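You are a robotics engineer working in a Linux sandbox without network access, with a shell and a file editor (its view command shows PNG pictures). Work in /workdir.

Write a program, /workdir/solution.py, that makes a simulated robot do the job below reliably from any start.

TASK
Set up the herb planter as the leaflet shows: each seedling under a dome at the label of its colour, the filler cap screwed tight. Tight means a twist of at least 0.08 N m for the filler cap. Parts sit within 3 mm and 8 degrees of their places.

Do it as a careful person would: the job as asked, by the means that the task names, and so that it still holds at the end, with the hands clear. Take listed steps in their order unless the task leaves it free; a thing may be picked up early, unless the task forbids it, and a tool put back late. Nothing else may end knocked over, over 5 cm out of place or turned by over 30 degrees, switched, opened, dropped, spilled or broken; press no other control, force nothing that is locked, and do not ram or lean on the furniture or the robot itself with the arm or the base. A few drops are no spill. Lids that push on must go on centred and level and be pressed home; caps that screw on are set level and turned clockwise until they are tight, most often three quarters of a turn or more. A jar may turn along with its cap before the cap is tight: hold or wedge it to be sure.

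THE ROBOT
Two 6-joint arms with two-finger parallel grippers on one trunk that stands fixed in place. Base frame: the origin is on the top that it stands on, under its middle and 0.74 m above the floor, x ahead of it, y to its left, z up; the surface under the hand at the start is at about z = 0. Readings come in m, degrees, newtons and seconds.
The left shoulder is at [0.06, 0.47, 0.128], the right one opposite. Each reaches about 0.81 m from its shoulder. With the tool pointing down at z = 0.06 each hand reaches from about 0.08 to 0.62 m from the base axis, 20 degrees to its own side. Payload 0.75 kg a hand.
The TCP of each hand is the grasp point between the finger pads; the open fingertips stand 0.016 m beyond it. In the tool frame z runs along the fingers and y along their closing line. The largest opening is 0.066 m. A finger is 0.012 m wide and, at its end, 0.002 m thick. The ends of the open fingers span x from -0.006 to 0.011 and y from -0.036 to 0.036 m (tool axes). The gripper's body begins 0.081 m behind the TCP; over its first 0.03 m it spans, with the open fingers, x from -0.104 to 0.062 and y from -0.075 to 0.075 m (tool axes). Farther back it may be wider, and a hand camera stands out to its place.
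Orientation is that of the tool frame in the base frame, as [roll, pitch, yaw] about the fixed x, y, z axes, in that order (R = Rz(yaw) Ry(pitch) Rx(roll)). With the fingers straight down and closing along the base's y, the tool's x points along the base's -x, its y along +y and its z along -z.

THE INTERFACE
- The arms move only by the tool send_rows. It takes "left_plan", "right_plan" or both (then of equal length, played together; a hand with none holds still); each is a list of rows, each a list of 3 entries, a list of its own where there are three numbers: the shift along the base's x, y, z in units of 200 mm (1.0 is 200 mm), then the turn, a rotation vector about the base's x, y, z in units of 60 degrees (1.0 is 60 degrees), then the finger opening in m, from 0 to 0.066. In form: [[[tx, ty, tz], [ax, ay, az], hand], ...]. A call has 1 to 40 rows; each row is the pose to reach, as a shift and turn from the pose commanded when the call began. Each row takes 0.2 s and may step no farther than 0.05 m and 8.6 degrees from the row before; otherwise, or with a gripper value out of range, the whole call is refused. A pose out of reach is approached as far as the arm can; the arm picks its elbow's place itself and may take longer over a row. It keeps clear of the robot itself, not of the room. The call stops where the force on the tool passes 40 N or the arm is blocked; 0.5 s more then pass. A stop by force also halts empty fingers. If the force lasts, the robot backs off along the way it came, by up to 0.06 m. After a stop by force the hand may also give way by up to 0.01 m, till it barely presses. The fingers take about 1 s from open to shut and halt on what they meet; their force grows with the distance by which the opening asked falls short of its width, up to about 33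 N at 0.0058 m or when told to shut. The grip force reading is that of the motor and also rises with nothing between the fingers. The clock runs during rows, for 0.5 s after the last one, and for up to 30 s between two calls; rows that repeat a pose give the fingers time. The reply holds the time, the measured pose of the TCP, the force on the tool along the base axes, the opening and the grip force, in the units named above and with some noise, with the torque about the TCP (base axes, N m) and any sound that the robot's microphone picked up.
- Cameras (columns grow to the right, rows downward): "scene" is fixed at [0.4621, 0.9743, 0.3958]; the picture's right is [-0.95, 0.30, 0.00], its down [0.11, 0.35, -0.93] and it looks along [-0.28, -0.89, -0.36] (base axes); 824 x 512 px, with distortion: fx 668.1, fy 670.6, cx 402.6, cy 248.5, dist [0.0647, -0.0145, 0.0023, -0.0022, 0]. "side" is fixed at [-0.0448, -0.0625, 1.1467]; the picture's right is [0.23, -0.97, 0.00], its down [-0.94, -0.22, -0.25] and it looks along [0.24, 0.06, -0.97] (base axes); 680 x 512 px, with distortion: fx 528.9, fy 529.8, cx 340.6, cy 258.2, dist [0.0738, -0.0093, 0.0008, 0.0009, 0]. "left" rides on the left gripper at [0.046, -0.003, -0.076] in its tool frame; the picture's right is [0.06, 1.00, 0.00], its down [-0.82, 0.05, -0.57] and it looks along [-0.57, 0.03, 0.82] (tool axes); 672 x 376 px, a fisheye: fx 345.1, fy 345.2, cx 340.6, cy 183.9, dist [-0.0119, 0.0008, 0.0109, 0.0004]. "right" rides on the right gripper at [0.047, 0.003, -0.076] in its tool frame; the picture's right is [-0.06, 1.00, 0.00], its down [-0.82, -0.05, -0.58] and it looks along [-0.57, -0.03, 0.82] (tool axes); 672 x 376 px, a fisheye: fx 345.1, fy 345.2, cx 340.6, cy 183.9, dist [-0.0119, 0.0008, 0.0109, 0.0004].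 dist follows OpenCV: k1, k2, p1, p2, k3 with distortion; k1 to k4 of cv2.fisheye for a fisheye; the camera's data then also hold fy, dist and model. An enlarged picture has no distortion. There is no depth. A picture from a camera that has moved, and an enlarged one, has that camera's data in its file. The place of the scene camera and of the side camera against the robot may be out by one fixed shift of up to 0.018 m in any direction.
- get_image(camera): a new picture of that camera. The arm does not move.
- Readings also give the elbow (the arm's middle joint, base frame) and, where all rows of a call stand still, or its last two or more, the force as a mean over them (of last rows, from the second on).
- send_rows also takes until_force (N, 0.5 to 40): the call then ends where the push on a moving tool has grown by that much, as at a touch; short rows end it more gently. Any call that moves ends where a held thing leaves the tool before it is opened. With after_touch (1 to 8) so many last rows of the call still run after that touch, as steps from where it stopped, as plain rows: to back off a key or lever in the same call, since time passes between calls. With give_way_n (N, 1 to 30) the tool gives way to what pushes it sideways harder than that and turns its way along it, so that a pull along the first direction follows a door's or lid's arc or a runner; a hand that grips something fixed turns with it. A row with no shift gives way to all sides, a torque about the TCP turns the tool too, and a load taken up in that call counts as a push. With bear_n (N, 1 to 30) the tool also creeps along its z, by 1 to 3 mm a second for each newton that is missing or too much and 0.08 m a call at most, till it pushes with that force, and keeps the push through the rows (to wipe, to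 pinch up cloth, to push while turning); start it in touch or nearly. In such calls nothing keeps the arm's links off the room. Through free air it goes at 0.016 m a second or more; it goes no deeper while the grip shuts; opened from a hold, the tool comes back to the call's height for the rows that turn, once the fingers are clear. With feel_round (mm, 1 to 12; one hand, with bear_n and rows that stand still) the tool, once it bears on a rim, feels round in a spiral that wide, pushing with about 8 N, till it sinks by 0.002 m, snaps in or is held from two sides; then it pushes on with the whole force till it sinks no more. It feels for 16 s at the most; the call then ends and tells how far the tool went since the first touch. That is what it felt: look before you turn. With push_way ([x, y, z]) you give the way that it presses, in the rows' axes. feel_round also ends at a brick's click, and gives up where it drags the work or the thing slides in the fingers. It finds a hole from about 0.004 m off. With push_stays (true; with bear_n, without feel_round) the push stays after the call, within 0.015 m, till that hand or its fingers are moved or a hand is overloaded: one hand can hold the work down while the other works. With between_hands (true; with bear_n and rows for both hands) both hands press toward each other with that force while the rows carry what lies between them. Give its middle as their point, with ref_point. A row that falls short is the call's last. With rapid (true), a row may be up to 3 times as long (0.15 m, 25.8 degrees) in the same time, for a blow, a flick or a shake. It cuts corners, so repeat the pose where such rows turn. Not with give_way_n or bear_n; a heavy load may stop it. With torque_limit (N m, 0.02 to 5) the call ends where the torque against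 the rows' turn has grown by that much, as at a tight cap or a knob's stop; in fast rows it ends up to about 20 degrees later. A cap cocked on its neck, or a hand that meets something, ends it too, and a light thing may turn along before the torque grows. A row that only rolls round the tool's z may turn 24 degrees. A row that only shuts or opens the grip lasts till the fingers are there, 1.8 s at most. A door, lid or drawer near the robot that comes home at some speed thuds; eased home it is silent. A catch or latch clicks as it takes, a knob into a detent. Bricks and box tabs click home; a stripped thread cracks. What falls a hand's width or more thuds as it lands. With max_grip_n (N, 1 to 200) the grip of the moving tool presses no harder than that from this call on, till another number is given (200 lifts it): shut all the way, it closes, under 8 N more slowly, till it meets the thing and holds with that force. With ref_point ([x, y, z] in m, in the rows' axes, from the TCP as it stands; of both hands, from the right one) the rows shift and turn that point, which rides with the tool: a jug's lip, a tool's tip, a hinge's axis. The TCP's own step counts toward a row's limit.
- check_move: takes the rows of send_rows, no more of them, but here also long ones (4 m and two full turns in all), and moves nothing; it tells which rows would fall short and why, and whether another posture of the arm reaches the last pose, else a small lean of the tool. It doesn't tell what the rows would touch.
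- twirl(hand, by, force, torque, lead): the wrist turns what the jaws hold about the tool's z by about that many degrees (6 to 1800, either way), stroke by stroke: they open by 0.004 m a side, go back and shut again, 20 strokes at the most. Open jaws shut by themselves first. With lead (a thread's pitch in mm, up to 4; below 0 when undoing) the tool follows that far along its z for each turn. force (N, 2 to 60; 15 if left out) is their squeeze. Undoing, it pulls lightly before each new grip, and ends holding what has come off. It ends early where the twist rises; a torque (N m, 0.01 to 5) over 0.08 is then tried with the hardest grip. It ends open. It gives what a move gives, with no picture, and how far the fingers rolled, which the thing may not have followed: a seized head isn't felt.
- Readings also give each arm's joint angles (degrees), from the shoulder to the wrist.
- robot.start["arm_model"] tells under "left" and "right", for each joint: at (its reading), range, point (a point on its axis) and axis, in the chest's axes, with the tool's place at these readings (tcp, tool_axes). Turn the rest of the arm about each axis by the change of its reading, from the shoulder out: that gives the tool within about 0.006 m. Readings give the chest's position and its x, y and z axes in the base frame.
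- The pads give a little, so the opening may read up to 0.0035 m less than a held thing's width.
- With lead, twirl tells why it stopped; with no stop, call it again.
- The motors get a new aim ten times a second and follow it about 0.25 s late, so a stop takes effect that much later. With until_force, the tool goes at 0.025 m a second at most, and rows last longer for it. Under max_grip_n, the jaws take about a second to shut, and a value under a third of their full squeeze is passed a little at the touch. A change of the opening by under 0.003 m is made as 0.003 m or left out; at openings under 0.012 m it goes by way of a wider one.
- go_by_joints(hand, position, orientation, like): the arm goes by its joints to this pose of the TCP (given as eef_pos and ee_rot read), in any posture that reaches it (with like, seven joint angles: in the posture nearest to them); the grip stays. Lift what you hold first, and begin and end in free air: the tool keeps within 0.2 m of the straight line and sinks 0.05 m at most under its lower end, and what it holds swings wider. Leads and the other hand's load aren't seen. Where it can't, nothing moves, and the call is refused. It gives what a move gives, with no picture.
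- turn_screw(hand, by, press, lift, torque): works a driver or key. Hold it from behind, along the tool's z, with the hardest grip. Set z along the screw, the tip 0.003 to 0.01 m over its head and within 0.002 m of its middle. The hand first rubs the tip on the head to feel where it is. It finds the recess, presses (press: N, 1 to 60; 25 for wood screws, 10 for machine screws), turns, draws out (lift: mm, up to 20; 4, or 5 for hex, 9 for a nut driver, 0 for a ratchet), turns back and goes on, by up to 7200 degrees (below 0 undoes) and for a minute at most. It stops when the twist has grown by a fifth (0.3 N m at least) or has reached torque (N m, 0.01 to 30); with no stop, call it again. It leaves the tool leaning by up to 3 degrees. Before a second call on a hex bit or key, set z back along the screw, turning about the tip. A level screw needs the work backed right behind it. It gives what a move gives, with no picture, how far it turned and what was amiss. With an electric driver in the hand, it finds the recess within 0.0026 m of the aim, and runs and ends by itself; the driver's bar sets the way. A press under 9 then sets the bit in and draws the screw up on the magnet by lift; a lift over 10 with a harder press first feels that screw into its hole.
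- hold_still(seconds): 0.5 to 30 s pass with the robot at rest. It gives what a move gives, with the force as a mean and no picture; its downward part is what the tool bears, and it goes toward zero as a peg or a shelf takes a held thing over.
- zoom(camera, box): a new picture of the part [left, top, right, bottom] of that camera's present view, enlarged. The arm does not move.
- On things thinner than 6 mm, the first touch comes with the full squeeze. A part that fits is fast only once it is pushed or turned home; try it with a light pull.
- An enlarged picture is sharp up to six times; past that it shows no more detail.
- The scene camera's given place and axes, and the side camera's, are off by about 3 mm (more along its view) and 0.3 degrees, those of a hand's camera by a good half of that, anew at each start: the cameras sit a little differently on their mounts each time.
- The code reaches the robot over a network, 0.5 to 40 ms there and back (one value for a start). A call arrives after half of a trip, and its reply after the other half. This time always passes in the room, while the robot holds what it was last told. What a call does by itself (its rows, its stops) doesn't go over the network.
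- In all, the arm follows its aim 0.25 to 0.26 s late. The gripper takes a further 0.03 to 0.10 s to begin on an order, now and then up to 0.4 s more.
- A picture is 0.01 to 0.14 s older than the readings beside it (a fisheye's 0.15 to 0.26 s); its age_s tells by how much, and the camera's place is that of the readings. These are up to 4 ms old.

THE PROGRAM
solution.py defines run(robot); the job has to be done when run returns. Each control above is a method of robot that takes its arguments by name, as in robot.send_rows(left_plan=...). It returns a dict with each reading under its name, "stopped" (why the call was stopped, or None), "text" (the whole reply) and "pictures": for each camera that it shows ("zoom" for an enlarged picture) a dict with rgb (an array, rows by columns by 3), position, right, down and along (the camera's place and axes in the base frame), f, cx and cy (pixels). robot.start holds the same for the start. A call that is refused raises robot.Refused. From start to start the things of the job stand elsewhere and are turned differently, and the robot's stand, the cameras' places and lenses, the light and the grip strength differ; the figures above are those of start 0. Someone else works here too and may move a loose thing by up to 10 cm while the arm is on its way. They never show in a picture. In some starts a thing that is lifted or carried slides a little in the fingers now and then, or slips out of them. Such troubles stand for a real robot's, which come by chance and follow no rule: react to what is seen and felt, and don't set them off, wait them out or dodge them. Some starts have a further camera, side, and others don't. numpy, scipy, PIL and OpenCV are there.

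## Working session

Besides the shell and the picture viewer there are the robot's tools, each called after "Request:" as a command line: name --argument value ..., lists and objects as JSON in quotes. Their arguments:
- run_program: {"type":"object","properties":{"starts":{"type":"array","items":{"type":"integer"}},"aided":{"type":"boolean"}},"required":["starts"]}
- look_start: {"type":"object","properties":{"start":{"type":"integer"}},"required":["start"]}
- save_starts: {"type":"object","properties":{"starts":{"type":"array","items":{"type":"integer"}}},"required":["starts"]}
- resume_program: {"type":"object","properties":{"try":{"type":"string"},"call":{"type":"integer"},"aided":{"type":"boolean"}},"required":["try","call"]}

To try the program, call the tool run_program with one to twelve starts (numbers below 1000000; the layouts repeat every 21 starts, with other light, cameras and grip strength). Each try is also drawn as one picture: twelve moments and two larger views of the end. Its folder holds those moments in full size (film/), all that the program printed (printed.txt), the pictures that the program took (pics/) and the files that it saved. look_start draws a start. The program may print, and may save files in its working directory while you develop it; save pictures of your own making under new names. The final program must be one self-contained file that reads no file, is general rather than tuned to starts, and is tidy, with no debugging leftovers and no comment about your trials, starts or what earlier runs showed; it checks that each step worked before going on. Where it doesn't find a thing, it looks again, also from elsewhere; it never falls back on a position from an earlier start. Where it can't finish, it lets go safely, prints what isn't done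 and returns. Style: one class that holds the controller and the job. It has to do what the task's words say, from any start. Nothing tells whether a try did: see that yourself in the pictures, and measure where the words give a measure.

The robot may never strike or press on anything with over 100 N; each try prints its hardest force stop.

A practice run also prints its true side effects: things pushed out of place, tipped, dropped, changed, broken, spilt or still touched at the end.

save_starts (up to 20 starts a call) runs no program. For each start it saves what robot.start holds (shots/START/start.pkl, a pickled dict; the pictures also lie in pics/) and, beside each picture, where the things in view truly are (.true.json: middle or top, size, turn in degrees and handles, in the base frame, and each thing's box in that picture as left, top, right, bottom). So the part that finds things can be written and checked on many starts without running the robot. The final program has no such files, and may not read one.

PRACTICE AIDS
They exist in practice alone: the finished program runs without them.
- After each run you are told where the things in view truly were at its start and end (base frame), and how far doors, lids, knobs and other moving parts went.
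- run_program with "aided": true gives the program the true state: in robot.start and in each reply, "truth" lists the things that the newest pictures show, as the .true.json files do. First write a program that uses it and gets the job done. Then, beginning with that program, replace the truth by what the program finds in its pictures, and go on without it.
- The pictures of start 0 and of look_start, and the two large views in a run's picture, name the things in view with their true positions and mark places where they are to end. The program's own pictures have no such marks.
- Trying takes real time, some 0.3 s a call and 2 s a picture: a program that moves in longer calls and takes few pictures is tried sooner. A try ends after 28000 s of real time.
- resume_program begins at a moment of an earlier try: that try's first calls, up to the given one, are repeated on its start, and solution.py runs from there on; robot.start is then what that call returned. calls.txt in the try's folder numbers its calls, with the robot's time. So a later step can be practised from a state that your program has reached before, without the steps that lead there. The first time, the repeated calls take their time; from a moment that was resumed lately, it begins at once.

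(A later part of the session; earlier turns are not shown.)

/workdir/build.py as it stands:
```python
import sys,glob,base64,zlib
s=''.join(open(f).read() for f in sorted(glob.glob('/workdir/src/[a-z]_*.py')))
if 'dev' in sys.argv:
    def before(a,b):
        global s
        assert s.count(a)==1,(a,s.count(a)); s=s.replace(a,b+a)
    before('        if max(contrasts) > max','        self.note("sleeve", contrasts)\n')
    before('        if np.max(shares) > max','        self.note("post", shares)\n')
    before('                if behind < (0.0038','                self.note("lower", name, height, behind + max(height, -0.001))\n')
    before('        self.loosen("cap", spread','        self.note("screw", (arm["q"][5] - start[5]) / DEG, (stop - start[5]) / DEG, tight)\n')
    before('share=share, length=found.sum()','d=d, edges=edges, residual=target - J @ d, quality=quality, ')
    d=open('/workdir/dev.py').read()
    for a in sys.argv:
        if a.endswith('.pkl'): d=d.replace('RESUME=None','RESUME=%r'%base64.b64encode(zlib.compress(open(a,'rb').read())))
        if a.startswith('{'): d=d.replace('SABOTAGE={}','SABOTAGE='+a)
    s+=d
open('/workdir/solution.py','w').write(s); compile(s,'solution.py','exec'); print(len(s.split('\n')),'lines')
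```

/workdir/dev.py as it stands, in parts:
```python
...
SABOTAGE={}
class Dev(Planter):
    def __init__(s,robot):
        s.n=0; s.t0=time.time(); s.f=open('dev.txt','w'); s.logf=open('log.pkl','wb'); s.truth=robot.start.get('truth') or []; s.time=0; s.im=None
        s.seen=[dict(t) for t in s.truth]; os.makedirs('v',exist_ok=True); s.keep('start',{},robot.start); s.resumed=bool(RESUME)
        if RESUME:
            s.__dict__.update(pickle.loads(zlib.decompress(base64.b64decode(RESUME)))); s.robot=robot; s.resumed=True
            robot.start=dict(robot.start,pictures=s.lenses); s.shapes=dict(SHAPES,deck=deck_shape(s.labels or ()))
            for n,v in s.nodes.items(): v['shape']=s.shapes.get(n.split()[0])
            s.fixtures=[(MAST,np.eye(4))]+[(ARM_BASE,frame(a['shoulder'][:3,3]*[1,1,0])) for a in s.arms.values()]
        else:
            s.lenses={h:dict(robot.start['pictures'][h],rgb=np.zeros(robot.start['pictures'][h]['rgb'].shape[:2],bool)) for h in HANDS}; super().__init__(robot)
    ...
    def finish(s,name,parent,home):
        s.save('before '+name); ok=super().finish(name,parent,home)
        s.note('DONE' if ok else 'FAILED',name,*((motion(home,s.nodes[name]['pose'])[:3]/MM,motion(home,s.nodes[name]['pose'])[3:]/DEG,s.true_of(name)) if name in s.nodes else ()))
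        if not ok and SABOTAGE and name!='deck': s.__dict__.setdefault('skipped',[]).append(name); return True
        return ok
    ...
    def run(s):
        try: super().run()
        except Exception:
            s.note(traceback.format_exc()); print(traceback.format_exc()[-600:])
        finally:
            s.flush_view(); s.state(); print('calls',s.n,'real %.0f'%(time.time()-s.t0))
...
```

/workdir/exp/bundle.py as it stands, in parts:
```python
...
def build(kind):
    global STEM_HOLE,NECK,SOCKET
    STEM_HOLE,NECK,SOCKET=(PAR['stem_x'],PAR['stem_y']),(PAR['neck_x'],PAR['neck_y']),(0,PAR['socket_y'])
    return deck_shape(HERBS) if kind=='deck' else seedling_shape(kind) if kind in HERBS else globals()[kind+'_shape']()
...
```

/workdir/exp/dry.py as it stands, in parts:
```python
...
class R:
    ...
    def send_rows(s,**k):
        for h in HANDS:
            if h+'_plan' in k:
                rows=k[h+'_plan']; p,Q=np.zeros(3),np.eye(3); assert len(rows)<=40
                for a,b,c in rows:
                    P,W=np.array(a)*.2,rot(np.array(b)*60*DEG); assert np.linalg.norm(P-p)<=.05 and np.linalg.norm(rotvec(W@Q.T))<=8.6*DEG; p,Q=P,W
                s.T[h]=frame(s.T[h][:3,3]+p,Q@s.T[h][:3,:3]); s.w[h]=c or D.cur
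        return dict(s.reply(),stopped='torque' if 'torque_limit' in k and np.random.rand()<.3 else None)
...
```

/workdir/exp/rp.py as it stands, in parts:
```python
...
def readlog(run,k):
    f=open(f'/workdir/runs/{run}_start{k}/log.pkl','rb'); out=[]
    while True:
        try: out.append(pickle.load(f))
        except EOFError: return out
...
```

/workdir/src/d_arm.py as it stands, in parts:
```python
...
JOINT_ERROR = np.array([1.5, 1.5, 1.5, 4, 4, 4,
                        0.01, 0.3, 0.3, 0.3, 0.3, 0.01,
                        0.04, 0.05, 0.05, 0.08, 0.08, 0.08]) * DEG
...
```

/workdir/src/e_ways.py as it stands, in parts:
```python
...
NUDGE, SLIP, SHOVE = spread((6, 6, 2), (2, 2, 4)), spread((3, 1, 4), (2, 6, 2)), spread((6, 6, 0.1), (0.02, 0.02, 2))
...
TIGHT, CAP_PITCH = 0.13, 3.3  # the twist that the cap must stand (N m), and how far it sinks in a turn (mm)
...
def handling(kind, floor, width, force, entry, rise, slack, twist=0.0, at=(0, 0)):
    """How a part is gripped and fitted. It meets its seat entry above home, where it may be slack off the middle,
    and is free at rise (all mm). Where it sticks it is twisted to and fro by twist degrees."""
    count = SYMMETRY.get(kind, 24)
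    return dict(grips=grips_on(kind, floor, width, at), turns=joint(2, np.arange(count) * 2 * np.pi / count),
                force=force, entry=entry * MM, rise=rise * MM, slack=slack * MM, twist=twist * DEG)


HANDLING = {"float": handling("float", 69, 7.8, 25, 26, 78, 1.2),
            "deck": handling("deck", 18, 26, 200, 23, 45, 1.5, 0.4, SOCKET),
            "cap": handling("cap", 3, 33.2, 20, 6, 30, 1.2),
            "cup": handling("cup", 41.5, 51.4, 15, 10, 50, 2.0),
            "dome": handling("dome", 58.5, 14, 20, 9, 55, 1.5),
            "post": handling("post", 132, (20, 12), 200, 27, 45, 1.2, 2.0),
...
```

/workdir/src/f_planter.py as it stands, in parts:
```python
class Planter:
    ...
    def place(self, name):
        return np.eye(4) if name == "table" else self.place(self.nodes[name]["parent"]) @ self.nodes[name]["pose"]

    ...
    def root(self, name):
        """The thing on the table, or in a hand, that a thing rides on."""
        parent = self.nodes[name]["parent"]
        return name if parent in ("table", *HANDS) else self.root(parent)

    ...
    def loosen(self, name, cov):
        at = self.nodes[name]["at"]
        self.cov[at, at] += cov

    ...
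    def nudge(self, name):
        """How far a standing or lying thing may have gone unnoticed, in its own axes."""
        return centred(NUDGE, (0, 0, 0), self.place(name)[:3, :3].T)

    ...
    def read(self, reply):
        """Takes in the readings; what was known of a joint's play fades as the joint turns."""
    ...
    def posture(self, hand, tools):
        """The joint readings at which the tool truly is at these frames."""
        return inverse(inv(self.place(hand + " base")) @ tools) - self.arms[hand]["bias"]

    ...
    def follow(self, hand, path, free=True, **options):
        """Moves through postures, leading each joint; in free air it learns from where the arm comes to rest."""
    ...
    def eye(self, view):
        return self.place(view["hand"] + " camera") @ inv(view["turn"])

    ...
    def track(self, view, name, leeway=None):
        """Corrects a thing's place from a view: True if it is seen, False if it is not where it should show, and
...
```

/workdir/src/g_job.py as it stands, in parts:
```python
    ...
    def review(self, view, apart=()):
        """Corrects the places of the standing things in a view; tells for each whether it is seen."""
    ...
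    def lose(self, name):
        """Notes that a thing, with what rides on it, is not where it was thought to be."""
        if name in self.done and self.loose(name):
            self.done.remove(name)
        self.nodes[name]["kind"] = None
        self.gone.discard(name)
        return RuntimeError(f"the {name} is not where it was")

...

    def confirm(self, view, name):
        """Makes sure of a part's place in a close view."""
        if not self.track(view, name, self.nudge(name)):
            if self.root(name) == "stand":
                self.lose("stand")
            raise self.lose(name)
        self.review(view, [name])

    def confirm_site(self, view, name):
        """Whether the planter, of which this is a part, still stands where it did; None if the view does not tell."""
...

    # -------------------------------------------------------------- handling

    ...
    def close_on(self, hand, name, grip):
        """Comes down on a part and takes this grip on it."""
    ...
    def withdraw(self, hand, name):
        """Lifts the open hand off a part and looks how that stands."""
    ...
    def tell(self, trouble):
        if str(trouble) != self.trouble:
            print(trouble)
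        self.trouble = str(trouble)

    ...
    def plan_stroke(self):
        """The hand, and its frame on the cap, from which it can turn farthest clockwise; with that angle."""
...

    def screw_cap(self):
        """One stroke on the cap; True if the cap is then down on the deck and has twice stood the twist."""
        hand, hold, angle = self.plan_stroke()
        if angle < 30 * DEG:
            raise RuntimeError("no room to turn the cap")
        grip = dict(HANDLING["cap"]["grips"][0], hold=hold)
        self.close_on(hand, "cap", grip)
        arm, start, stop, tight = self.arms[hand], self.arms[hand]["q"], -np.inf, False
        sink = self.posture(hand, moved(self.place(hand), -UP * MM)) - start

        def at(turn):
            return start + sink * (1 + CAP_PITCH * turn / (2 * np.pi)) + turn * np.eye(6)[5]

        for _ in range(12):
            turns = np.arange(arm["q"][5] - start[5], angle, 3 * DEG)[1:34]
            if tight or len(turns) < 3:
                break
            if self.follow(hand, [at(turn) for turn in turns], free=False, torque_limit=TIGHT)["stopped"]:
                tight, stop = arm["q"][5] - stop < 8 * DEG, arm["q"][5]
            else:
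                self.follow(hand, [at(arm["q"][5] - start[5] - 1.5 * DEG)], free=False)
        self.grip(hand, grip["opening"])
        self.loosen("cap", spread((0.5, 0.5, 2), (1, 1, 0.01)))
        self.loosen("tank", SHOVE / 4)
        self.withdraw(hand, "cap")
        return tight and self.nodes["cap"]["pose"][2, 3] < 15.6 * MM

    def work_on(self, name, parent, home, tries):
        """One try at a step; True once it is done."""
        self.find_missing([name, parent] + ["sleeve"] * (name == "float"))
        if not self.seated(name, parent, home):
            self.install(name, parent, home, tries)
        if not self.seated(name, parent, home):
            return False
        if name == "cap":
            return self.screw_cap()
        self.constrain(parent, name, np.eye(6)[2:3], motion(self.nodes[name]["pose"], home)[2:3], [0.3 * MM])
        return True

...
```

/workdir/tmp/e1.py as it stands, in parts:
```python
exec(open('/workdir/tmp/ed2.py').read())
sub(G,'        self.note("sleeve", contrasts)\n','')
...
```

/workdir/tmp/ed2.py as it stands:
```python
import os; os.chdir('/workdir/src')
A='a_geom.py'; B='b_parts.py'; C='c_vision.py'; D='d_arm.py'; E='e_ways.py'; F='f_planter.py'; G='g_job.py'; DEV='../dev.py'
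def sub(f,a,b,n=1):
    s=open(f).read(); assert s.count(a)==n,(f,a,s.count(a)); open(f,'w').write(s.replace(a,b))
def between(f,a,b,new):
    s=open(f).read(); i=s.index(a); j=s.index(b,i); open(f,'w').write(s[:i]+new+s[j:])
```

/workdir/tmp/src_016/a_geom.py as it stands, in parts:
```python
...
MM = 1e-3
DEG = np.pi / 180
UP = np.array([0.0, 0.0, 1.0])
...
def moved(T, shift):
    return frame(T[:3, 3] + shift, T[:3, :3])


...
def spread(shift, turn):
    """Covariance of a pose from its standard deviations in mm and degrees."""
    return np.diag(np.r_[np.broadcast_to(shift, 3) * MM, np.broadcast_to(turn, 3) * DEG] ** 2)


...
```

```bash
cd /workdir && for d in runs/01[4-7]_start*; do echo -n "${d#runs/} "; grep -h " screw " $d/dev.txt | awk '{printf "%s:%.0f/%.0f/%s  ", $1,$5,$6,substr($7,1,1)}'; echo; done | sed 's/_start/:/; s/-inf/-/g' | paste - - | cut -c1-200
```

```text
014:43 	014:44 
014:45 	014:46 
014:48 	014:49 
014:51 	014:53 
014:56 	014:58 
014:59 	014:61 
015:43 193:307/-/F  212:243/243/T  	015:44 182:306/-/F  200:243/243/T  
015:45 164:306/-/F  187:246/246/T  	015:46 140:306/-/F  160:255/255/T  
015:48 164:306/-/F  183:238/238/T  	015:49 162:306/-/F  181:250/250/T  
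015:51 151:306/-/F  170:230/230/T  	015:53 
015:56 149:306/-/F  167:256/256/T  	015:58 160:306/-/F  179:240/240/T  
015:59 180:307/-/F  198:241/241/T  	015:61 
016:63 177:308/-/F  195:238/238/T  	016:64 169:307/-/F  187:247/247/T  
016:68 168:306/-/F  186:248/248/T  	016:69 208:306/-/F  226:239/239/T  
016:70 153:306/-/F  172:244/244/T  	016:73 163:307/-/F  181:239/239/T  
016:74 186:306/-/F  204:238/238/T  	016:75 139:306/-/F  157:251/251/T  
016:76 185:307/-/F  204:250/250/T  	016:77 167:308/-/F  186:235/235/T  
016:78 161:307/-/F  179:244/244/T  	016:79 153:307/-/F  171:240/240/T  
017:80 196:306/-/F  214:237/238/T  	017:81 146:306/-/F  164:265/266/T  
017:82 152:306/-/F  171:238/238/T  	017:84 172:308/-/F  190:257/257/T  
017:85 170:308/-/F  188:243/244/T  	017:86 197:308/-/F  215:242/243/T  
017:87 150:306/-/F  169:238/239/T  	017:88 152:306/-/F  173:306/293/F  
017:89 202:306/-/F  220:242/242/T  	017:90 164:306/-/F  182:237/238/T  
017:91 151:307/-/F  170:248/249/T  	017:92 154:307/-/F  172:244/245/T  
```

```bash
cd /workdir && cat > exp/capraw.py <<'EOF'
import sys
exec(open('/workdir/exp/rp.py').read())
run,k,a,b=sys.argv[1:5]; log=readlog(run,k); np.set_printoptions(precision=1,floatmode='fixed')
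for r in log:
    if int(a)<=r['n']<=int(b):
        if r['control']=='send_rows':
            h=[x for x in r['args'] if 'plan' in x][0].split('_')[0]
            print(r['n'],'t%.1f'%r['t'],len(r['args'][h+'_plan']),'p',np.array(r[h+'_eef_pos'])*1e3,'F',np.array(r[h+'_contact_force']),'Mz %.2f'%r[h+'_ft_torque'][2],'q6 %.1f'%r[h+'_joint angles'][6],'w%.1f g%.0f'%(r[h+'_grip_width']*1e3,r[h+'_grasp_force']),str(r['stopped'] or '')[:45], [(t['centre'][:2],t['yaw']) for t in r.get('truth',[]) if 'cap' in t['name'] or 'deck' in t['name']])
EOF
python3 exp/capraw.py 017 88 163 173 | cut -c1-230; python3 exp/capraw.py 017 88 186 189 | cut -c1-230
```

```text
163 t450.6 9 p [ 168.4 -151.4  102.5] F [-0.4  2.8 -0.1] Mz 0.02 q6 -154.3 w33.2 g17  [([0.176, -0.02], 106.0), ([0.172, -0.153], -46.0)]
164 t458.4 36 p [ 168.3 -150.8  101.4] F [-2.4 -1.5  0.1] Mz -0.01 q6 -55.3 w33.2 g18  [([0.176, -0.021], 106.0), ([0.172, -0.153], -144.0)]
165 t459.8 4 p [ 168.3 -150.8  101.4] F [-1.0  5.1  5.1] Mz -0.01 q6 -57.0 w33.2 g19  [([0.176, -0.021], 106.0), ([0.172, -0.153], -143.0)]
166 t470.0 36 p [ 169.1 -151.4  100.5] F [3.7 7.1 6.6] Mz 0.00 q6 42.1 w33.2 g18  [([0.176, -0.021], 106.0), ([0.172, -0.154], 118.0)]
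167 t471.4 4 p [ 168.9 -151.7  100.5] F [-1.3 -6.7 -0.2] Mz 0.01 q6 40.3 w33.2 g19  [([0.176, -0.022], 106.0), ([0.171, -0.154], 120.0)]
168 t482.4 36 p [ 165.2 -147.0   98.7] F [-1.4  4.3  0.9] Mz 0.29 q6 138.2 w30.7 g16  [([0.175, -0.024], 106.0), ([0.172, -0.157], 79.0)]
169 t483.8 4 p [ 166.0 -148.1   99.1] F [-1.9  9.5  0.6] Mz -0.13 q6 137.0 w30.7 g16  [([0.176, -0.025], 107.0), ([0.173, -0.158], 80.0)]
170 t484.8 9 p [ 166.0 -148.0   99.1] F [-0.7  1.4  0.6] Mz -0.15 q6 138.8 w30.0 g16 stopped in row 3 (right hand): the torque gre [([0.176, -0.027], 107.0), ([0.173, -0.159], 80.0)]
171 t488.2 8 p [ 167.9 -149.7   99.0] F [0.9 6.2 0.3] Mz 0.05 q6 152.9 w26.5 g16  [([0.177, -0.033], 107.0), ([0.173, -0.165], 79.0)]
172 t489.6 4 p [ 167.7 -149.7   99.0] F [-2.3  1.5  0.7] Mz -0.14 q6 151.5 w26.0 g15  [([0.177, -0.033], 107.0), ([0.173, -0.166], 80.0)]
173 t490.9 4 p [ 167.9 -150.2   99.1] F [-1.0 -5.9 -3.0] Mz 0.00 q6 151.3 w53.1 g0  [([0.177, -0.033], 107.0), ([0.173, -0.166], 80.0)]
186 t523.4 9 p [ 170.8 -163.8  100.0] F [-1.5 -3.2 -0.6] Mz -0.04 q6 -155.8 w33.3 g16  [([0.177, -0.033], 107.0), ([0.174, -0.166], 80.0)]
187 t539.2 36 p [ 174.3 -169.4   97.5] F [ 0.9 -6.0  0.8] Mz 0.16 q6 -57.5 w26.2 g16  [([0.175, -0.028], 105.0), ([0.169, -0.16], 78.0)]
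188 t540.6 4 p [ 173.9 -168.3   97.5] F [ 1.9 -7.8 -0.1] Mz -0.14 q6 -59.0 w25.8 g15  [([0.174, -0.027], 105.0), ([0.168, -0.159], 78.0)]
189 t543.3 36 p [ 173.3 -166.6   97.9] F [0.4 1.7 0.9] Mz -0.01 q6 -45.8 w0.0 g22 stopped in row 5 (right hand): the held thing [([0.173, -0.016], 105.0), ([0.166, -0.148], 78.0)]
```

```bash
cd /workdir && for a in "81 158 164" "84 184 190" "82 165 171" "91 164 170"; do python3 exp/capraw.py 017 $a | cut -c1-230 | sed 's/stopped in row/row/; s/(right hand)//; s/(left hand)//'; echo; done
```

```text
158 t459.4 36 p [ 179.9 -182.3   99.7] F [1.6 2.8 3.8] Mz 0.09 q6 -58.5 w33.1 g17  [([0.23, -0.058], 87.0), ([0.181, -0.181], -55.0)]
159 t460.7 4 p [ 179.9 -182.2   99.8] F [-1.3 -3.0 -0.1] Mz -0.04 q6 -60.1 w33.1 g18  [([0.23, -0.058], 87.0), ([0.182, -0.181], -53.0)]
160 t468.5 36 p [ 180.0 -181.9   98.8] F [0.4 2.7 5.6] Mz 0.08 q6 38.4 w33.1 g18  [([0.23, -0.058], 87.0), ([0.182, -0.181], -152.0)]
161 t469.9 4 p [ 180.0 -182.0   98.8] F [-2.1  0.1 -0.6] Mz -0.04 q6 36.9 w33.1 g18  [([0.23, -0.058], 87.0), ([0.182, -0.181], -150.0)]
162 t478.4 36 p [ 178.7 -180.9   97.8] F [-0.1  1.3 -0.2] Mz -0.16 q6 105.9 w33.1 g18 row 24 : the torque gr [([0.23, -0.058], 86.0), ([0.182, -0.181], 170.0)]
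163 t479.5 18 p [ 178.7 -180.4   97.8] F [-0.5  2.4  0.4] Mz -0.14 q6 108.3 w33.1 g17 row 3 : the torque gre [([0.23, -0.058], 87.0), ([0.182, -0.181], 171.0)]
164 t480.9 4 p [ 179.2 -180.7   97.8] F [2.8 7.5 0.3] Mz 0.02 q6 107.4 w53.0 g0  [([0.23, -0.058], 87.0), ([0.182, -0.181], 171.0)]

184 t518.1 36 p [268.2 196.8  96.9] F [ 7.7 -9.6  6.6] Mz 0.03 q6 49.0 w33.2 g19  [([0.219, 0.073], -94.0), ([0.268, 0.196], 114.0)]
185 t519.5 4 p [267.4 197.2  96.9] F [ 1.7  0.2 -0.1] Mz 0.01 q6 50.9 w33.2 g18  [([0.218, 0.073], -94.0), ([0.267, 0.196], 115.0)]
186 t527.2 36 p [266.7 196.6  96.0] F [ 3.6 -6.5  5.9] Mz 0.07 q6 -48.0 w33.2 g19  [([0.218, 0.074], -94.0), ([0.267, 0.197], 17.0)]
187 t528.6 4 p [266.6 196.6  96.0] F [ 2.5 -4.2  3.8] Mz -0.01 q6 -46.1 w33.2 g19  [([0.218, 0.074], -94.0), ([0.267, 0.197], 19.0)]
188 t536.5 36 p [268.2 198.1  95.0] F [-3.7  3.6  0.3] Mz -0.22 q6 -108.2 w32.8 g18 row 22 : the torque gre [([0.218, 0.074], -94.0), ([0.268, 0.197], -19.0)]
189 t537.6 20 p [268.3 198.2  95.0] F [ 2.0 -3.4  2.8] Mz -0.13 q6 -109.4 w32.8 g19 row 3 : the torque grew [([0.218, 0.074], -94.0), ([0.268, 0.197], -18.0)]
190 t538.9 4 p [268.0 198.1  95.0] F [ 1.1 -1.4 -1.9] Mz 0.01 q6 -108.7 w52.8 g0  [([0.218, 0.074], -94.0), ([0.268, 0.197], -18.0)]

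165 t486.6 36 p [265.3  61.8  98.4] F [-5.6 10.3 -0.5] Mz -0.01 q6 49.1 w32.8 g20  [([0.233, -0.072], -86.0), ([0.265, 0.056], -59.0)]
166 t487.9 4 p [265.3  61.5  98.4] F [-8.7 14.9 -0.6] Mz -0.03 q6 50.8 w32.8 g20  [([0.233, -0.073], -86.0), ([0.265, 0.056], -57.0)]
167 t498.1 36 p [266.5  62.1  97.3] F [-2.2  4.6  0.0] Mz 0.03 q6 -48.3 w32.8 g20  [([0.233, -0.073], -86.0), ([0.265, 0.056], -156.0)]
168 t499.6 4 p [266.0  62.2  97.4] F [1.3 3.0 1.3] Mz 0.05 q6 -46.5 w32.8 g20  [([0.233, -0.073], -86.0), ([0.265, 0.056], -154.0)]
169 t505.7 36 p [266.9  61.8  96.9] F [-3.8  6.0  0.3] Mz -0.08 q6 -89.2 w32.8 g20 row 16 : the torque gre [([0.232, -0.073], -86.0), ([0.265, 0.056], 163.0)]
170 t506.7 27 p [266.4  61.3  96.9] F [-2.6  5.9 -0.3] Mz -0.19 q6 -90.4 w32.8 g20 row 3 : the torque grew [([0.233, -0.073], -86.0), ([0.265, 0.056], 165.0)]
171 t508.1 4 p [266.3  61.5  97.1] F [-1.7  3.8 -4.9] Mz -0.02 q6 -89.6 w52.7 g0  [([0.233, -0.073], -86.0), ([0.265, 0.056], 165.0)]

164 t477.0 4 p [206.0  30.0  98.7] F [ 1.6 -2.5  0.0] Mz -0.05 q6 55.3 w33.3 g19  [([0.189, -0.104], -80.0), ([0.207, 0.027], 18.0)]
165 t487.6 36 p [205.6  29.8  97.9] F [-3.5  5.3  0.3] Mz 0.01 q6 -43.9 w33.3 g19  [([0.189, -0.104], -80.0), ([0.207, 0.027], -81.0)]
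166 t488.9 4 p [205.6  29.8  97.8] F [ 2.1 -4.1  2.2] Mz -0.03 q6 -42.4 w33.3 g19  [([0.189, -0.104], -80.0), ([0.207, 0.027], -80.0)]
167 t492.6 36 p [205.5  29.9  97.6] F [ 1.6 -7.3  3.3] Mz -0.15 q6 -74.9 w33.0 g19 row 12 : the torque gre [([0.189, -0.104], -80.0), ([0.207, 0.027], -112.0)]
168 t495.9 30 p [205.8  29.9  96.3] F [ 3.1 -8.3  4.1] Mz -0.26 q6 -95.2 w32.3 g20 row 8 : the torque grew [([0.188, -0.105], -80.0), ([0.207, 0.027], -119.0)]
169 t497.0 23 p [205.6  29.8  96.3] F [ 2.5 -7.8  2.8] Mz -0.20 q6 -96.3 w32.6 g20 row 3 : the torque grew [([0.189, -0.105], -79.0), ([0.206, 0.026], -118.0)]
170 t498.3 4 p [206.2  29.8  96.4] F [-1.7  4.9 -3.7] Mz 0.02 q6 -95.2 w53.4 g0  [([0.189, -0.106], -80.0), ([0.207, 0.026], -118.0)]
```

```bash
cd /workdir && cat > tmp/e2.py <<'EOF'
exec(open('/workdir/tmp/ed2.py').read())
sub(E,'handling("cap", 3, 33.2, 20, 6, 30, 1.2)','handling("cap", 3, 33.2, 200, 6, 30, 1.2)')
between(G,'    def confirm(self, view, name):','    # -------------------------------------------------------------- handling','''    def confirm_site(self, view, seat_name, apart=()):
        """Whether the planter, with this seat on it, still stands where it did; None if the view does not tell."""
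        for leeway, play in ((SHOVE / 400, 0), (SHOVE / 10, 3), (SHOVE, 6)):
            self.loosen("tank", leeway)
            self.loosen(view["hand"], np.diag(np.r_[np.zeros(12), play * JOINT_ERROR[12:]] ** 2))
            seen = [result for name, result in self.review(view, apart).items() if name in ("tank", "deck", seat_name)]
            if True in seen or False not in seen:
                return True in seen or None
        return False

    def confirm(self, view, name):
        """Makes sure of a part's place in a close view, and first of the planter's if it is on that."""
        on_planter = self.root(name) == "tank"
        if on_planter and self.confirm_site(view, self.nodes[name]["parent"], [name]) is False:
            raise self.lose("tank")
        if not self.track(view, name, self.nudge(name)):
            if self.root(name) == "stand":
                self.lose("stand")
            raise self.lose(name)
        if not on_planter:
            self.review(view, [name])

''')
between(G,'    def screw_cap(self):','    def work_on','''    def screw_cap(self):
        """One stroke on the cap; True if it is then down on the deck, and has twice stood the twist or made the
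        fingers slide on it."""
        hand, hold, angle = self.plan_stroke()
        if angle < 30 * DEG:
            raise RuntimeError("no room to turn the cap")
        grip = dict(HANDLING["cap"]["grips"][0], hold=hold)
        self.close_on(hand, "cap", grip)
        self.loosen("cap", spread((0.5, 0.5, 2), (1, 1, 0.01)))
        self.loosen("tank", SHOVE / 4)
        arm, stop, tight = self.arms[hand], -np.inf, False
        start, width = arm["q"], arm["width"]
        sink = self.posture(hand, moved(self.place(hand), -UP * MM)) - start

        def at(turn):
            return start + sink * (1 + CAP_PITCH * turn / (2 * np.pi)) + turn * np.eye(6)[5]

        for _ in range(16):
            turns = np.arange(arm["q"][5] - start[5], angle, 3 * DEG)[1:18]
            if tight or len(turns) < 3:
                break
            if self.follow(hand, [at(turn) for turn in turns], free=False, torque_limit=TIGHT)["stopped"]:
                tight, stop = arm["q"][5] - stop < 8 * DEG, arm["q"][5]
            else:
                self.follow(hand, [at(arm["q"][5] - start[5] - 1.5 * DEG)], free=False)
            tight |= arm["width"] < width - 2 * MM
        self.grip(hand, grip["opening"])
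        self.withdraw(hand, "cap")
        return tight and self.nodes["cap"]["pose"][2, 3] < 15.6 * MM

''')
sub('../build.py','''before('        self.loosen("cap", spread',''','''before('        self.withdraw(hand, "cap")',''')
EOF
python3 tmp/e2.py; ls runs/017_start88/state*; grep -n "STATE" runs/017_start88/dev.txt; sed -n '120,126p' runs/017_start88/calls.txt | cut -c1-120
```

```text
runs/017_start88/state_0044.pkl
runs/017_start88/state_0078.pkl
runs/017_start88/state_0112.pkl
138:  44   158   213 STATE before float 44
216:  78   248   298 STATE before deck 78
281: 112   314   371 STATE before cap 112
120 340.8 s send_rows
121 342.2 s send_rows
122 343.6 s send_rows
123 344.9 s send_rows
124 347.3 s send_rows
125 349.2 s send_rows
126 357.3 s send_rows
```

```bash
cd /workdir && cat > tmp/e3.py <<'EOF'
exec(open('/workdir/tmp/ed2.py').read())
sub(G,'''            tight |= arm["width"] < width - 2 * MM
''','''            if arm["width"] < width - 2 * MM:
                tight |= turns[0] < 60 * DEG
                break
''')
sub(G,'''        """One stroke on the cap; True if it is then down on the deck, and has twice stood the twist or made the
        fingers slide on it."""
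''','''        """One stroke on the cap; True if it is then down on the deck, and has twice stood the twist or has made a
        fresh grip slide."""
''')
sub(DEV,'''        if not ok and SABOTAGE''','''        if name==UNTIL: raise SystemExit
        if not ok and SABOTAGE''')
sub(DEV,'RESUME=None\n','RESUME=None\nUNTIL=None\n')
sub(DEV,"        except Exception:\n","        except SystemExit: pass\n        except Exception:\n")
sub('../build.py',"        if a.startswith('{')","        if a.startswith('until='): d=d.replace('UNTIL=None','UNTIL=%r'%a[6:])\n        if a.startswith('{')")
EOF
python3 tmp/e3.py; python3 build.py dev && python3 exp/dry.py 3 | tail -2;  python3 build.py dev runs/017_start88/state_0112.pkl until=cap
```

```text
2226 lines
The planter is set up.
calls 416 real 36
2226 lines
```

Request:
resume_program --try "017_start88" --call 112 --aided true

```text
start 88: the program ran to its end; ended at 508 s after 70 calls; force stops 0; side effects: none; picture: runs/018_start88/film.png
truly, at the start (base frame, m): planter tank middle [0.175, -0.021, 0.035], turned 106.0 degrees; level float middle [0.447, -0.395, 0.045], turned -35.0 degrees; planter deck middle [0.401, -0.071, 0.021], turned -87.0 degrees; planting cup middle [0.117, 0.22, 0.024], turned -64.0 degrees; basil seedling middle [0.338, 0.149, 0.044], turned -93.0 degrees; seedling dome middle [0.215, -0.247, 0.035], turned 33.0 degrees; planting cup middle [0.155, 0.361, 0.024], turned 86.0 degrees; shiso seedling middle [0.445, 0.328, 0.04], turned 164.0 degrees; seedling dome middle [0.303, -0.311, 0.035], turned 84.0 degrees; planting cup middle [0.227, 0.275, 0.024], turned -76.0 degrees; chive seedling middle [0.342, 0.224, 0.044], turned -23.0 degrees; seedling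 dome middle [0.208, -0.373, 0.035], turned 152.0 degrees; lamp post middle [0.341, -0.514, 0.084], turned -55.0 degrees; lamp hood middle [0.567, 0.302, 0.015], turned 85.0 degrees; filler cap middle [0.384, -0.385, 0.008], turned -162.0 degrees; seedling holder middle [0.342, 0.224, 0.012], turned -93.0 degrees
truly, at the end (base frame, m): planter tank middle [0.175, -0.021, 0.035], turned 106.0 degrees; level float middle [0.104, 0.087, 0.053], turned -105.0 degrees; planter deck middle [0.175, -0.021, 0.085], turned 106.0 degrees; planting cup middle [0.117, 0.22, 0.024], turned -64.0 degrees; basil seedling middle [0.338, 0.149, 0.044], turned -93.0 degrees; seedling dome middle [0.215, -0.247, 0.035], turned 33.0 degrees; planting cup middle [0.155, 0.361, 0.024], turned 86.0 degrees; shiso seedling middle [0.445, 0.328, 0.04], turned 164.0 degrees; seedling dome middle [0.303, -0.311, 0.035], turned 84.0 degrees; planting cup middle [0.227, 0.275, 0.024], turned -76.0 degrees; chive seedling middle [0.342, 0.224, 0.044], turned -23.0 degrees; seedling dome middle [0.208, -0.373, 0.035], turned 152.0 degrees; lamp post middle [0.341, -0.514, 0.084], turned -55.0 degrees; lamp hood middle [0.567, 0.302, 0.015], turned 85.0 degrees; filler cap middle [0.171, -0.153, 0.086], turned 79.0 degrees; seedling holder middle [0.342, 0.224, 0.012], turned -93.0 degrees
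calls 182 real 206
```

```bash
cd /workdir && python3 exp/capraw.py 018 88 138 182 | cut -c1-200 | sed 's/stopped in row/row/; s/(right hand)//; s/(left hand)//' | awk 'NR<6 || NR>19'; grep " screw " runs/018_start88/dev.txt
```

```text
139 t384.0 6 p [ 169.1 -151.9  123.6] F [-2.7 -7.8 -3.6] Mz 0.02 q6 -154.3 w53.1 g0  [([0.176, -0.021], 106.0), ([0.172, -0.153], -101.0)]
141 t386.6 6 p [ 167.7 -152.3  103.9] F [0.9 6.7 2.2] Mz 0.05 q6 -154.2 w53.1 g0  [([0.176, -0.021], 106.0), ([0.172, -0.153], -101.0)]
142 t388.9 9 p [ 167.8 -152.6  103.8] F [0.9 5.1 0.1] Mz 0.00 q6 -154.3 w33.2 g18  [([0.176, -0.021], 106.0), ([0.172, -0.153], -100.0)]
143 t393.5 20 p [ 167.4 -151.7  102.9] F [0.1 3.7 1.9] Mz 0.09 q6 -103.3 w33.2 g18  [([0.176, -0.021], 106.0), ([0.172, -0.154], -151.0)]
144 t394.9 4 p [ 167.4 -151.8  102.9] F [-0.9  3.7  2.7] Mz 0.01 q6 -104.9 w33.2 g18  [([0.176, -0.021], 106.0), ([0.172, -0.154], -149.0)]
159 t439.0 4 p [ 168.3 -154.8  138.5] F [-0.7 -2.7 -4.1] Mz 0.00 q6 153.0 w65.9 g0  [([0.175, -0.021], 106.0), ([0.171, -0.153], -46.0)]
161 t448.5 39 p [ 168.6 -153.3  178.6] F [ -4.0 -13.5  -5.9] Mz -0.07 q6 0.0 w65.9 g0  [([0.175, -0.021], 106.0), ([0.171, -0.153], -46.0)]
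162 t457.1 40 p [ 166.9 -152.5  137.4] F [0.0 2.1 8.1] Mz 0.00 q6 -153.8 w65.9 g0  [([0.175, -0.021], 106.0), ([0.171, -0.153], -46.0)]
163 t458.0 2 p [ 166.9 -152.6  137.2] F [-1.5 -5.1 -1.3] Mz 0.02 q6 -153.8 w65.9 g0  [([0.175, -0.021], 106.0), ([0.171, -0.153], -46.0)]
165 t460.1 6 p [ 168.1 -150.5  120.5] F [0.4 3.8 2.6] Mz 0.01 q6 -154.1 w52.8 g0  [([0.175, -0.021], 106.0), ([0.171, -0.153], -46.0)]
167 t462.8 6 p [ 168.1 -150.7  102.4] F [2.2 7.5 3.8] Mz 0.01 q6 -154.1 w52.8 g0  [([0.175, -0.021], 106.0), ([0.171, -0.153], -46.0)]
168 t465.1 9 p [ 168.8 -150.9  102.7] F [-2.8 -4.7  0.8] Mz 0.01 q6 -154.3 w33.2 g18  [([0.175, -0.021], 106.0), ([0.171, -0.153], -46.0)]
169 t469.7 20 p [ 168.9 -151.6  101.8] F [-3.1 -3.2  6.8] Mz 0.08 q6 -103.3 w33.2 g18  [([0.175, -0.021], 106.0), ([0.171, -0.153], -97.0)]
170 t471.1 4 p [ 168.9 -151.6  101.8] F [1.6 2.8 7.4] Mz -0.01 q6 -105.0 w33.2 g18  [([0.175, -0.021], 106.0), ([0.171, -0.153], -95.0)]
171 t476.9 20 p [ 168.6 -152.1  101.2] F [-1.3 -4.4  0.3] Mz -0.03 q6 -53.8 w33.2 g18  [([0.175, -0.021], 106.0), ([0.171, -0.153], -147.0)]
172 t478.3 4 p [ 168.9 -152.0  101.2] F [-1.1 -8.2  0.7] Mz 0.04 q6 -55.2 w33.2 g18  [([0.175, -0.021], 106.0), ([0.171, -0.153], -145.0)]
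173 t485.2 20 p [ 169.0 -151.6   99.8] F [-1.7  0.4 -0.4] Mz 0.04 q6 -4.3 w33.2 g18  [([0.176, -0.021], 107.0), ([0.172, -0.153], 163.0)]
174 t486.6 4 p [ 169.1 -151.5   99.9] F [2.2 0.2 0.4] Mz -0.06 q6 -5.9 w33.2 g18  [([0.176, -0.021], 107.0), ([0.172, -0.153], 165.0)]
175 t494.0 20 p [ 168.1 -151.4   99.5] F [-0.1  1.4  3.1] Mz -0.02 q6 45.0 w33.2 g18  [([0.176, -0.021], 106.0), ([0.172, -0.153], 114.0)]
176 t495.4 4 p [ 168.6 -151.5  100.0] F [-3.0 -5.5  1.0] Mz -0.05 q6 43.2 w33.2 g18  [([0.176, -0.021], 107.0), ([0.172, -0.153], 116.0)]
177 t501.7 20 p [ 168.4 -151.2   99.2] F [-0.7  1.2  1.9] Mz -0.17 q6 81.1 w33.3 g18 row 15 : the torque gr [([0.176, -0.021], 106.0), ([0.172, -0.153], 81.0)]
178 t503.0 20 p [ 168.1 -151.2   99.1] F [0.7 1.8 2.8] Mz -0.14 q6 86.5 w33.2 g18 row 3 : the torque gre [([0.175, -0.021], 106.0), ([0.171, -0.153], 79.0)]
179 t504.4 4 p [ 168.1 -150.8   99.1] F [1.3 4.9 1.5] Mz 0.01 q6 85.7 w53.2 g0  [([0.175, -0.021], 106.0), ([0.171, -0.153], 79.0)]
180 t506.6 8 p [ 168.8 -151.0  136.5] F [-1.9 -0.5 -4.3] Mz 0.03 q6 84.5 w53.2 g0  [([0.175, -0.021], 106.0), ([0.171, -0.153], 79.0)]
181 t507.9 4 p [ 168.7 -150.8  136.6] F [0.6 4.8 2.0] Mz 0.02 q6 84.5 w65.9 g0  [([0.175, -0.021], 106.0), ([0.171, -0.153], 79.0)]
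 157   436   125 screw 307.4567 -inf False
 179   504   202 screw 239.9964 240.7926 True
```

```bash
cd /workdir && python3 - <<'EOF'
exec(open('/workdir/exp/rp.py').read())
import glob
for d in sorted(glob.glob('/workdir/runs/017_start*')):
    k=d.split('start')[1]; log=readlog('017',k); out={}
    for r in log:
        if r['control']=='send_rows' and 'max_grip_n' in r['args']:
            h=[x for x in r['args'] if 'plan' in x][0].split('_')[0]
            out.setdefault(r['args']['max_grip_n'],[]).append(r[h+'_grasp_force'])
    print(k,{a:round(float(np.median(b))) for a,b in out.items()},end=' | ')
EOF
sed -i "s/for n,v in s.nodes.items(): v\['shape'\]=s.shapes.get(n.split()\[0\])/for n,v in s.nodes.items(): v['shape']=s.shapes.get(n.split()[0]); v['how']=HANDLING.get(n.split()[0])/" dev.py; python3 build.py dev runs/017_start88/state_0112.pkl until=cap
```

```text
80 {25: 27, 200: 33, 20: 19, 15: 13} | 81 {25: 25, 200: 28, 20: 18, 15: 13} | 82 {25: 20, 200: 20, 20: 20, 15: 14} | 84 {25: 25, 200: 25, 20: 19, 15: 14} | 85 {25: 22, 200: 22, 20: 22, 15: 13} | 86 {25: 24, 200: 24, 20: 18, 15: 14} | 87 {25: 29, 200: 33, 20: 19, 15: 13} | 88 {25: 24, 200: 28, 20: 17} | 89 {25: 25, 200: 32, 20: 18, 15: 15} | 90 {25: 29, 200: 34, 20: 19, 15: 13} | 91 {25: 27, 200: 33, 20: 19, 15: 15} | 92 {25: 23, 200: 33, 20: 19, 15: 13} | 2226 lines
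```

Request:
resume_program --try "017_start88" --call 112 --aided true

```text
start 88: the program ran to its end; ended at 502 s after 71 calls; force stops 0; side effects: none; picture: runs/019_start88/film.png
truly, at the start (base frame, m): planter tank middle [0.175, -0.021, 0.035], turned 106.0 degrees; level float middle [0.447, -0.395, 0.045], turned -35.0 degrees; planter deck middle [0.401, -0.071, 0.021], turned -87.0 degrees; planting cup middle [0.117, 0.22, 0.024], turned -64.0 degrees; basil seedling middle [0.338, 0.149, 0.044], turned -93.0 degrees; seedling dome middle [0.215, -0.247, 0.035], turned 33.0 degrees; planting cup middle [0.155, 0.361, 0.024], turned 86.0 degrees; shiso seedling middle [0.445, 0.328, 0.04], turned 164.0 degrees; seedling dome middle [0.303, -0.311, 0.035], turned 84.0 degrees; planting cup middle [0.227, 0.275, 0.024], turned -76.0 degrees; chive seedling middle [0.342, 0.224, 0.044], turned -23.0 degrees; seedling dome middle [0.208, -0.373, 0.035], turned 152.0 degrees; lamp post middle [0.341, -0.514, 0.084], turned -55.0 degrees; lamp hood middle [0.567, 0.302, 0.015], turned 85.0 degrees; filler cap middle [0.384, -0.385, 0.008], turned -162.0 degrees; seedling holder middle [0.342, 0.224, 0.012], turned -93.0 degrees
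truly, at the end (base frame, m): planter tank middle [0.175, -0.021, 0.035], turned 106.0 degrees; level float middle [0.104, 0.087, 0.053], turned -105.0 degrees; planter deck middle [0.175, -0.022, 0.085], turned 106.0 degrees; planting cup middle [0.117, 0.22, 0.024], turned -64.0 degrees; basil seedling middle [0.338, 0.149, 0.044], turned -93.0 degrees; seedling dome middle [0.215, -0.247, 0.035], turned 33.0 degrees; planting cup middle [0.155, 0.361, 0.024], turned 86.0 degrees; shiso seedling middle [0.445, 0.328, 0.04], turned 164.0 degrees; seedling dome middle [0.303, -0.311, 0.035], turned 84.0 degrees; planting cup middle [0.227, 0.275, 0.024], turned -76.0 degrees; chive seedling middle [0.342, 0.224, 0.044], turned -23.0 degrees; seedling dome middle [0.208, -0.373, 0.035], turned 152.0 degrees; lamp post middle [0.341, -0.514, 0.084], turned -55.0 degrees; lamp hood middle [0.567, 0.302, 0.015], turned 85.0 degrees; filler cap middle [0.171, -0.154, 0.086], turned 83.0 degrees; seedling holder middle [0.342, 0.224, 0.012], turned -93.0 degrees
calls 183 real 202
```

```bash
cd /workdir && python3 exp/capraw.py 019 88 175 183 | cut -c1-200 | sed 's/stopped in row/row/; s/(right hand)//; s/(left hand)//'; grep " screw " runs/019_start88/dev.txt; python3 - <<'EOF'
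exec(open('/workdir/exp/rp.py').read())
import glob
# cap yaw at the end of screwing vs. total turn, and last stops, in all runs with truth
for run in ('016','017'):
  for d in sorted(glob.glob(f'/workdir/runs/{run}_start*')):
    k=d.split('start')[1]; log=readlog(run,k); y=[]; st=[]
    for r in log:
        if r['control']=='send_rows' and 'torque_limit' in r['args']:
            c=[t for t in r.get('truth',[]) if 'cap' in t['name']]; dk=[t for t in r.get('truth',[]) if 'deck' in t['name']]
            if c and dk:
                y.append((c[0]['yaw']-dk[0]['yaw']))
                if r['stopped']: st.append(round(y[-1])%360)
    print(k,st,end=' ')
EOF
```

```text
175 t483.4 4 p [ 168.4 -151.8  100.6] F [2.9 4.3 4.7] Mz 0.04 q6 -6.4 w33.0 g28  [([0.175, -0.022], 106.0), ([0.171, -0.155], 169.0)]
176 t488.8 20 p [ 168.9 -152.2  100.1] F [3.5 3.0 8.8] Mz 0.03 q6 44.4 w33.0 g28  [([0.175, -0.022], 106.0), ([0.171, -0.155], 118.0)]
177 t490.2 4 p [ 168.9 -152.2  100.1] F [2.0 4.0 6.0] Mz 0.00 q6 43.0 w33.0 g28  [([0.175, -0.022], 106.0), ([0.171, -0.155], 120.0)]
178 t496.2 20 p [ 169.0 -152.8   99.0] F [-0.2  1.2  0.7] Mz -0.11 q6 82.1 w32.9 g28 row 16 : the torque gr [([0.175, -0.022], 106.0), ([0.171, -0.155], 85.0)]
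179 t497.4 20 p [ 168.8 -152.6   99.1] F [-0.2  2.0  1.8] Mz -0.13 q6 86.2 w32.8 g28 row 3 : the torque gre [([0.175, -0.022], 106.0), ([0.171, -0.154], 83.0)]
180 t498.8 4 p [ 169.4 -152.3   99.1] F [1.7 4.3 1.9] Mz 0.00 q6 85.6 w52.8 g0  [([0.175, -0.022], 106.0), ([0.171, -0.154], 83.0)]
181 t501.0 8 p [ 169.7 -152.5  135.4] F [-1.5 -1.7 -4.9] Mz 0.01 q6 84.9 w52.8 g0  [([0.175, -0.022], 106.0), ([0.171, -0.154], 83.0)]
182 t502.3 4 p [ 169.4 -152.2  135.6] F [-0.3  1.0 -0.1] Mz -0.01 q6 84.2 w65.8 g0  [([0.175, -0.022], 106.0), ([0.171, -0.154], 83.0)]
 157   433   118 screw 307.1382 -inf False
 180   499   197 screw 239.7370 240.4366 True
63 [75, 75] 64 [75, 75] 68 [15, 16] 69 [354, 355] 70 [170, 171] 73 [181, 182] 74 [132, 131] 75 [254, 254] 76 [293, 294] 77 [79, 81] 78 [252, 253] 79 [49, 48] 80 [65, 64] 81 [84, 84] 82 [249, 251] 84 [75, 76] 85 [74, 75] 86 [340, 341] 87 [196, 196] 88 [333, 333] 89 [19, 19] 90 [357, 357] 91 [328, 321, 321] 92 [76, 76] 
```

```bash
cd /workdir && tail -9 runs/019_start88/calls.txt; cat > solution.py <<'EOF'
import numpy as np
def run(robot):
    def go(deg,n=4,dz=0):
        k=max(1,int(abs(deg)/3))
        rows=[[[0,0,dz*min(1,(i+1)/k)/200],[0,0,-deg*min(1,(i+1)/k)/60],0.0] for i in range(k+n)]
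        return robot.send_rows(right_plan=rows)
    cmd=0; q0=None
    for d in [1,19]+[2]*16+[-4,-3,-2,-2,-2,-2,-2,-2,-2,-2,-2,-2,-2]:
        r=go(d); cmd+=d; q=r['right_joint angles'][6]; q0=q-1 if q0 is None else q0
        tr={t['name']:t for t in r['truth']}
        print(cmd,'q %.1f lag %.1f Mz %.2f w %.1f'%(q-q0,cmd-q+q0,r['right_ft_torque'][2],r['right_grip_width']*1e3),tr['filler cap']['yaw'],tr['planter deck']['yaw'],[l for l in r['text'].split('\n') if 'sound' in l])
EOF
```

```text
175 483.4 s send_rows
176 488.8 s send_rows
177 490.2 s send_rows
178 496.2 s send_rows
179 497.4 s send_rows
180 498.8 s send_rows
181 501.0 s send_rows
182 502.3 s send_rows
183 502.4 s get_image
```

Request:
resume_program --try "019_start88" --call 177 --aided true

```text
start 88: the program ran to its end; ended at 542 s after 31 calls; force stops 0; side effects: hp cap is still touched; picture: runs/020_start88/film.png
truly, at the start (base frame, m): planter tank middle [0.175, -0.021, 0.035], turned 106.0 degrees; level float middle [0.447, -0.395, 0.045], turned -35.0 degrees; planter deck middle [0.401, -0.071, 0.021], turned -87.0 degrees; planting cup middle [0.117, 0.22, 0.024], turned -64.0 degrees; basil seedling middle [0.338, 0.149, 0.044], turned -93.0 degrees; seedling dome middle [0.215, -0.247, 0.035], turned 33.0 degrees; planting cup middle [0.155, 0.361, 0.024], turned 86.0 degrees; shiso seedling middle [0.445, 0.328, 0.04], turned 164.0 degrees; seedling dome middle [0.303, -0.311, 0.035], turned 84.0 degrees; planting cup middle [0.227, 0.275, 0.024], turned -76.0 degrees; chive seedling middle [0.342, 0.224, 0.044], turned -23.0 degrees; seedling dome middle [0.208, -0.373, 0.035], turned 152.0 degrees; lamp post middle [0.341, -0.514, 0.084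], turned -55.0 degrees; lamp hood middle [0.567, 0.302, 0.015], turned 85.0 degrees; filler cap middle [0.384, -0.385, 0.008], turned -162.0 degrees; seedling holder middle [0.342, 0.224, 0.012], turned -93.0 degrees
truly, at the end (base frame, m): planter tank middle [0.175, -0.022, 0.035], turned 106.0 degrees; level float middle [0.104, 0.087, 0.053], turned -105.0 degrees; planter deck middle [0.175, -0.022, 0.085], turned 106.0 degrees; planting cup middle [0.117, 0.22, 0.024], turned -64.0 degrees; basil seedling middle [0.338, 0.149, 0.044], turned -93.0 degrees; seedling dome middle [0.215, -0.247, 0.035], turned 33.0 degrees; planting cup middle [0.155, 0.361, 0.024], turned 86.0 degrees; shiso seedling middle [0.445, 0.328, 0.04], turned 164.0 degrees; seedling dome middle [0.303, -0.311, 0.035], turned 84.0 degrees; planting cup middle [0.227, 0.275, 0.024], turned -76.0 degrees; chive seedling middle [0.342, 0.224, 0.044], turned -23.0 degrees; seedling dome middle [0.208, -0.373, 0.035], turned 152.0 degrees; lamp post middle [0.341, -0.514, 0.084], turned -55.0 degrees; lamp hood middle [0.567, 0.302, 0.015], turned 85.0 degrees; filler cap middle [0.171, -0.154, 0.087], turned 106.0 degrees; seedling holder middle [0.342, 0.224, 0.012], turned -93.0 degrees
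1 q 1.0 lag 0.0 Mz 0.00 w 33.0 114.0 106.0 []
20 q 20.1 lag -0.1 Mz 0.15 w 33.0 95.0 106.0 []
22 q 21.7 lag 0.3 Mz 0.16 w 33.0 94.0 106.0 []
24 q 23.6 lag 0.4 Mz 0.17 w 33.0 92.0 106.0 []
26 q 26.3 lag -0.3 Mz 0.17 w 33.0 90.0 106.0 []
28 q 28.2 lag -0.2 Mz 0.16 w 33.0 88.0 106.0 []
30 q 30.0 lag 0.0 Mz 0.20 w 33.0 86.0 106.0 []
32 q 31.9 lag 0.1 Mz 0.23 w 33.0 84.0 106.0 []
34 q 34.4 lag -0.4 Mz 0.20 w 33.0 81.0 106.0 []
36 q 36.9 lag -0.9 Mz 0.15 w 33.0 79.0 106.0 []
38 q 37.8 lag 0.2 Mz 0.40 w 33.0 79.0 106.0 []
40 q 39.9 lag 0.1 Mz 0.34 w 33.0 79.0 106.0 []
42 q 42.2 lag -0.2 Mz 0.30 w 33.0 79.0 106.0 []
44 q 44.2 lag -0.2 Mz 0.27 w 33.0 79.0 106.0 []
46 q 46.5 lag -0.5 Mz 0.17 w 33.0 79.0 106.0 []
48 q 48.7 lag -0.7 Mz 0.29 w 32.9 79.0 106.0 []
50 q 51.0 lag -1.0 Mz 0.19 w 32.8 79.0 106.0 []
52 q 52.7 lag -0.7 Mz 0.26 w 32.6 79.0 106.0 []
48 q 50.4 lag -2.4 Mz -0.14 w 32.6 81.0 106.0 []
45 q 47.2 lag -2.2 Mz -0.13 w 32.6 84.0 106.0 []
43 q 45.2 lag -2.2 Mz -0.12 w 32.6 86.0 106.0 []
41 q 43.2 lag -2.2 Mz -0.07 w 32.6 88.0 106.0 []
39 q 41.1 lag -2.1 Mz -0.12 w 32.6 90.0 106.0 []
37 q 39.0 lag -2.0 Mz -0.11 w 32.6 92.0 106.0 []
35 q 37.0 lag -2.0 Mz -0.10 w 32.8 94.0 106.0 []
33 q 35.0 lag -2.0 Mz -0.09 w 32.8 96.0 106.0 []
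31 q 32.6 lag -1.6 Mz -0.10 w 32.8 98.0 106.0 []
29 q 30.3 lag -1.3 Mz -0.03 w 32.8 100.0 106.0 []
27 q 28.2 lag -1.2 Mz -0.07 w 32.8 102.0 106.0 []
25 q 26.1 lag -1.1 Mz -0.06 w 32.8 104.0 106.0 []
23 q 24.1 lag -1.1 Mz -0.01 w 32.8 106.0 106.0 []
```

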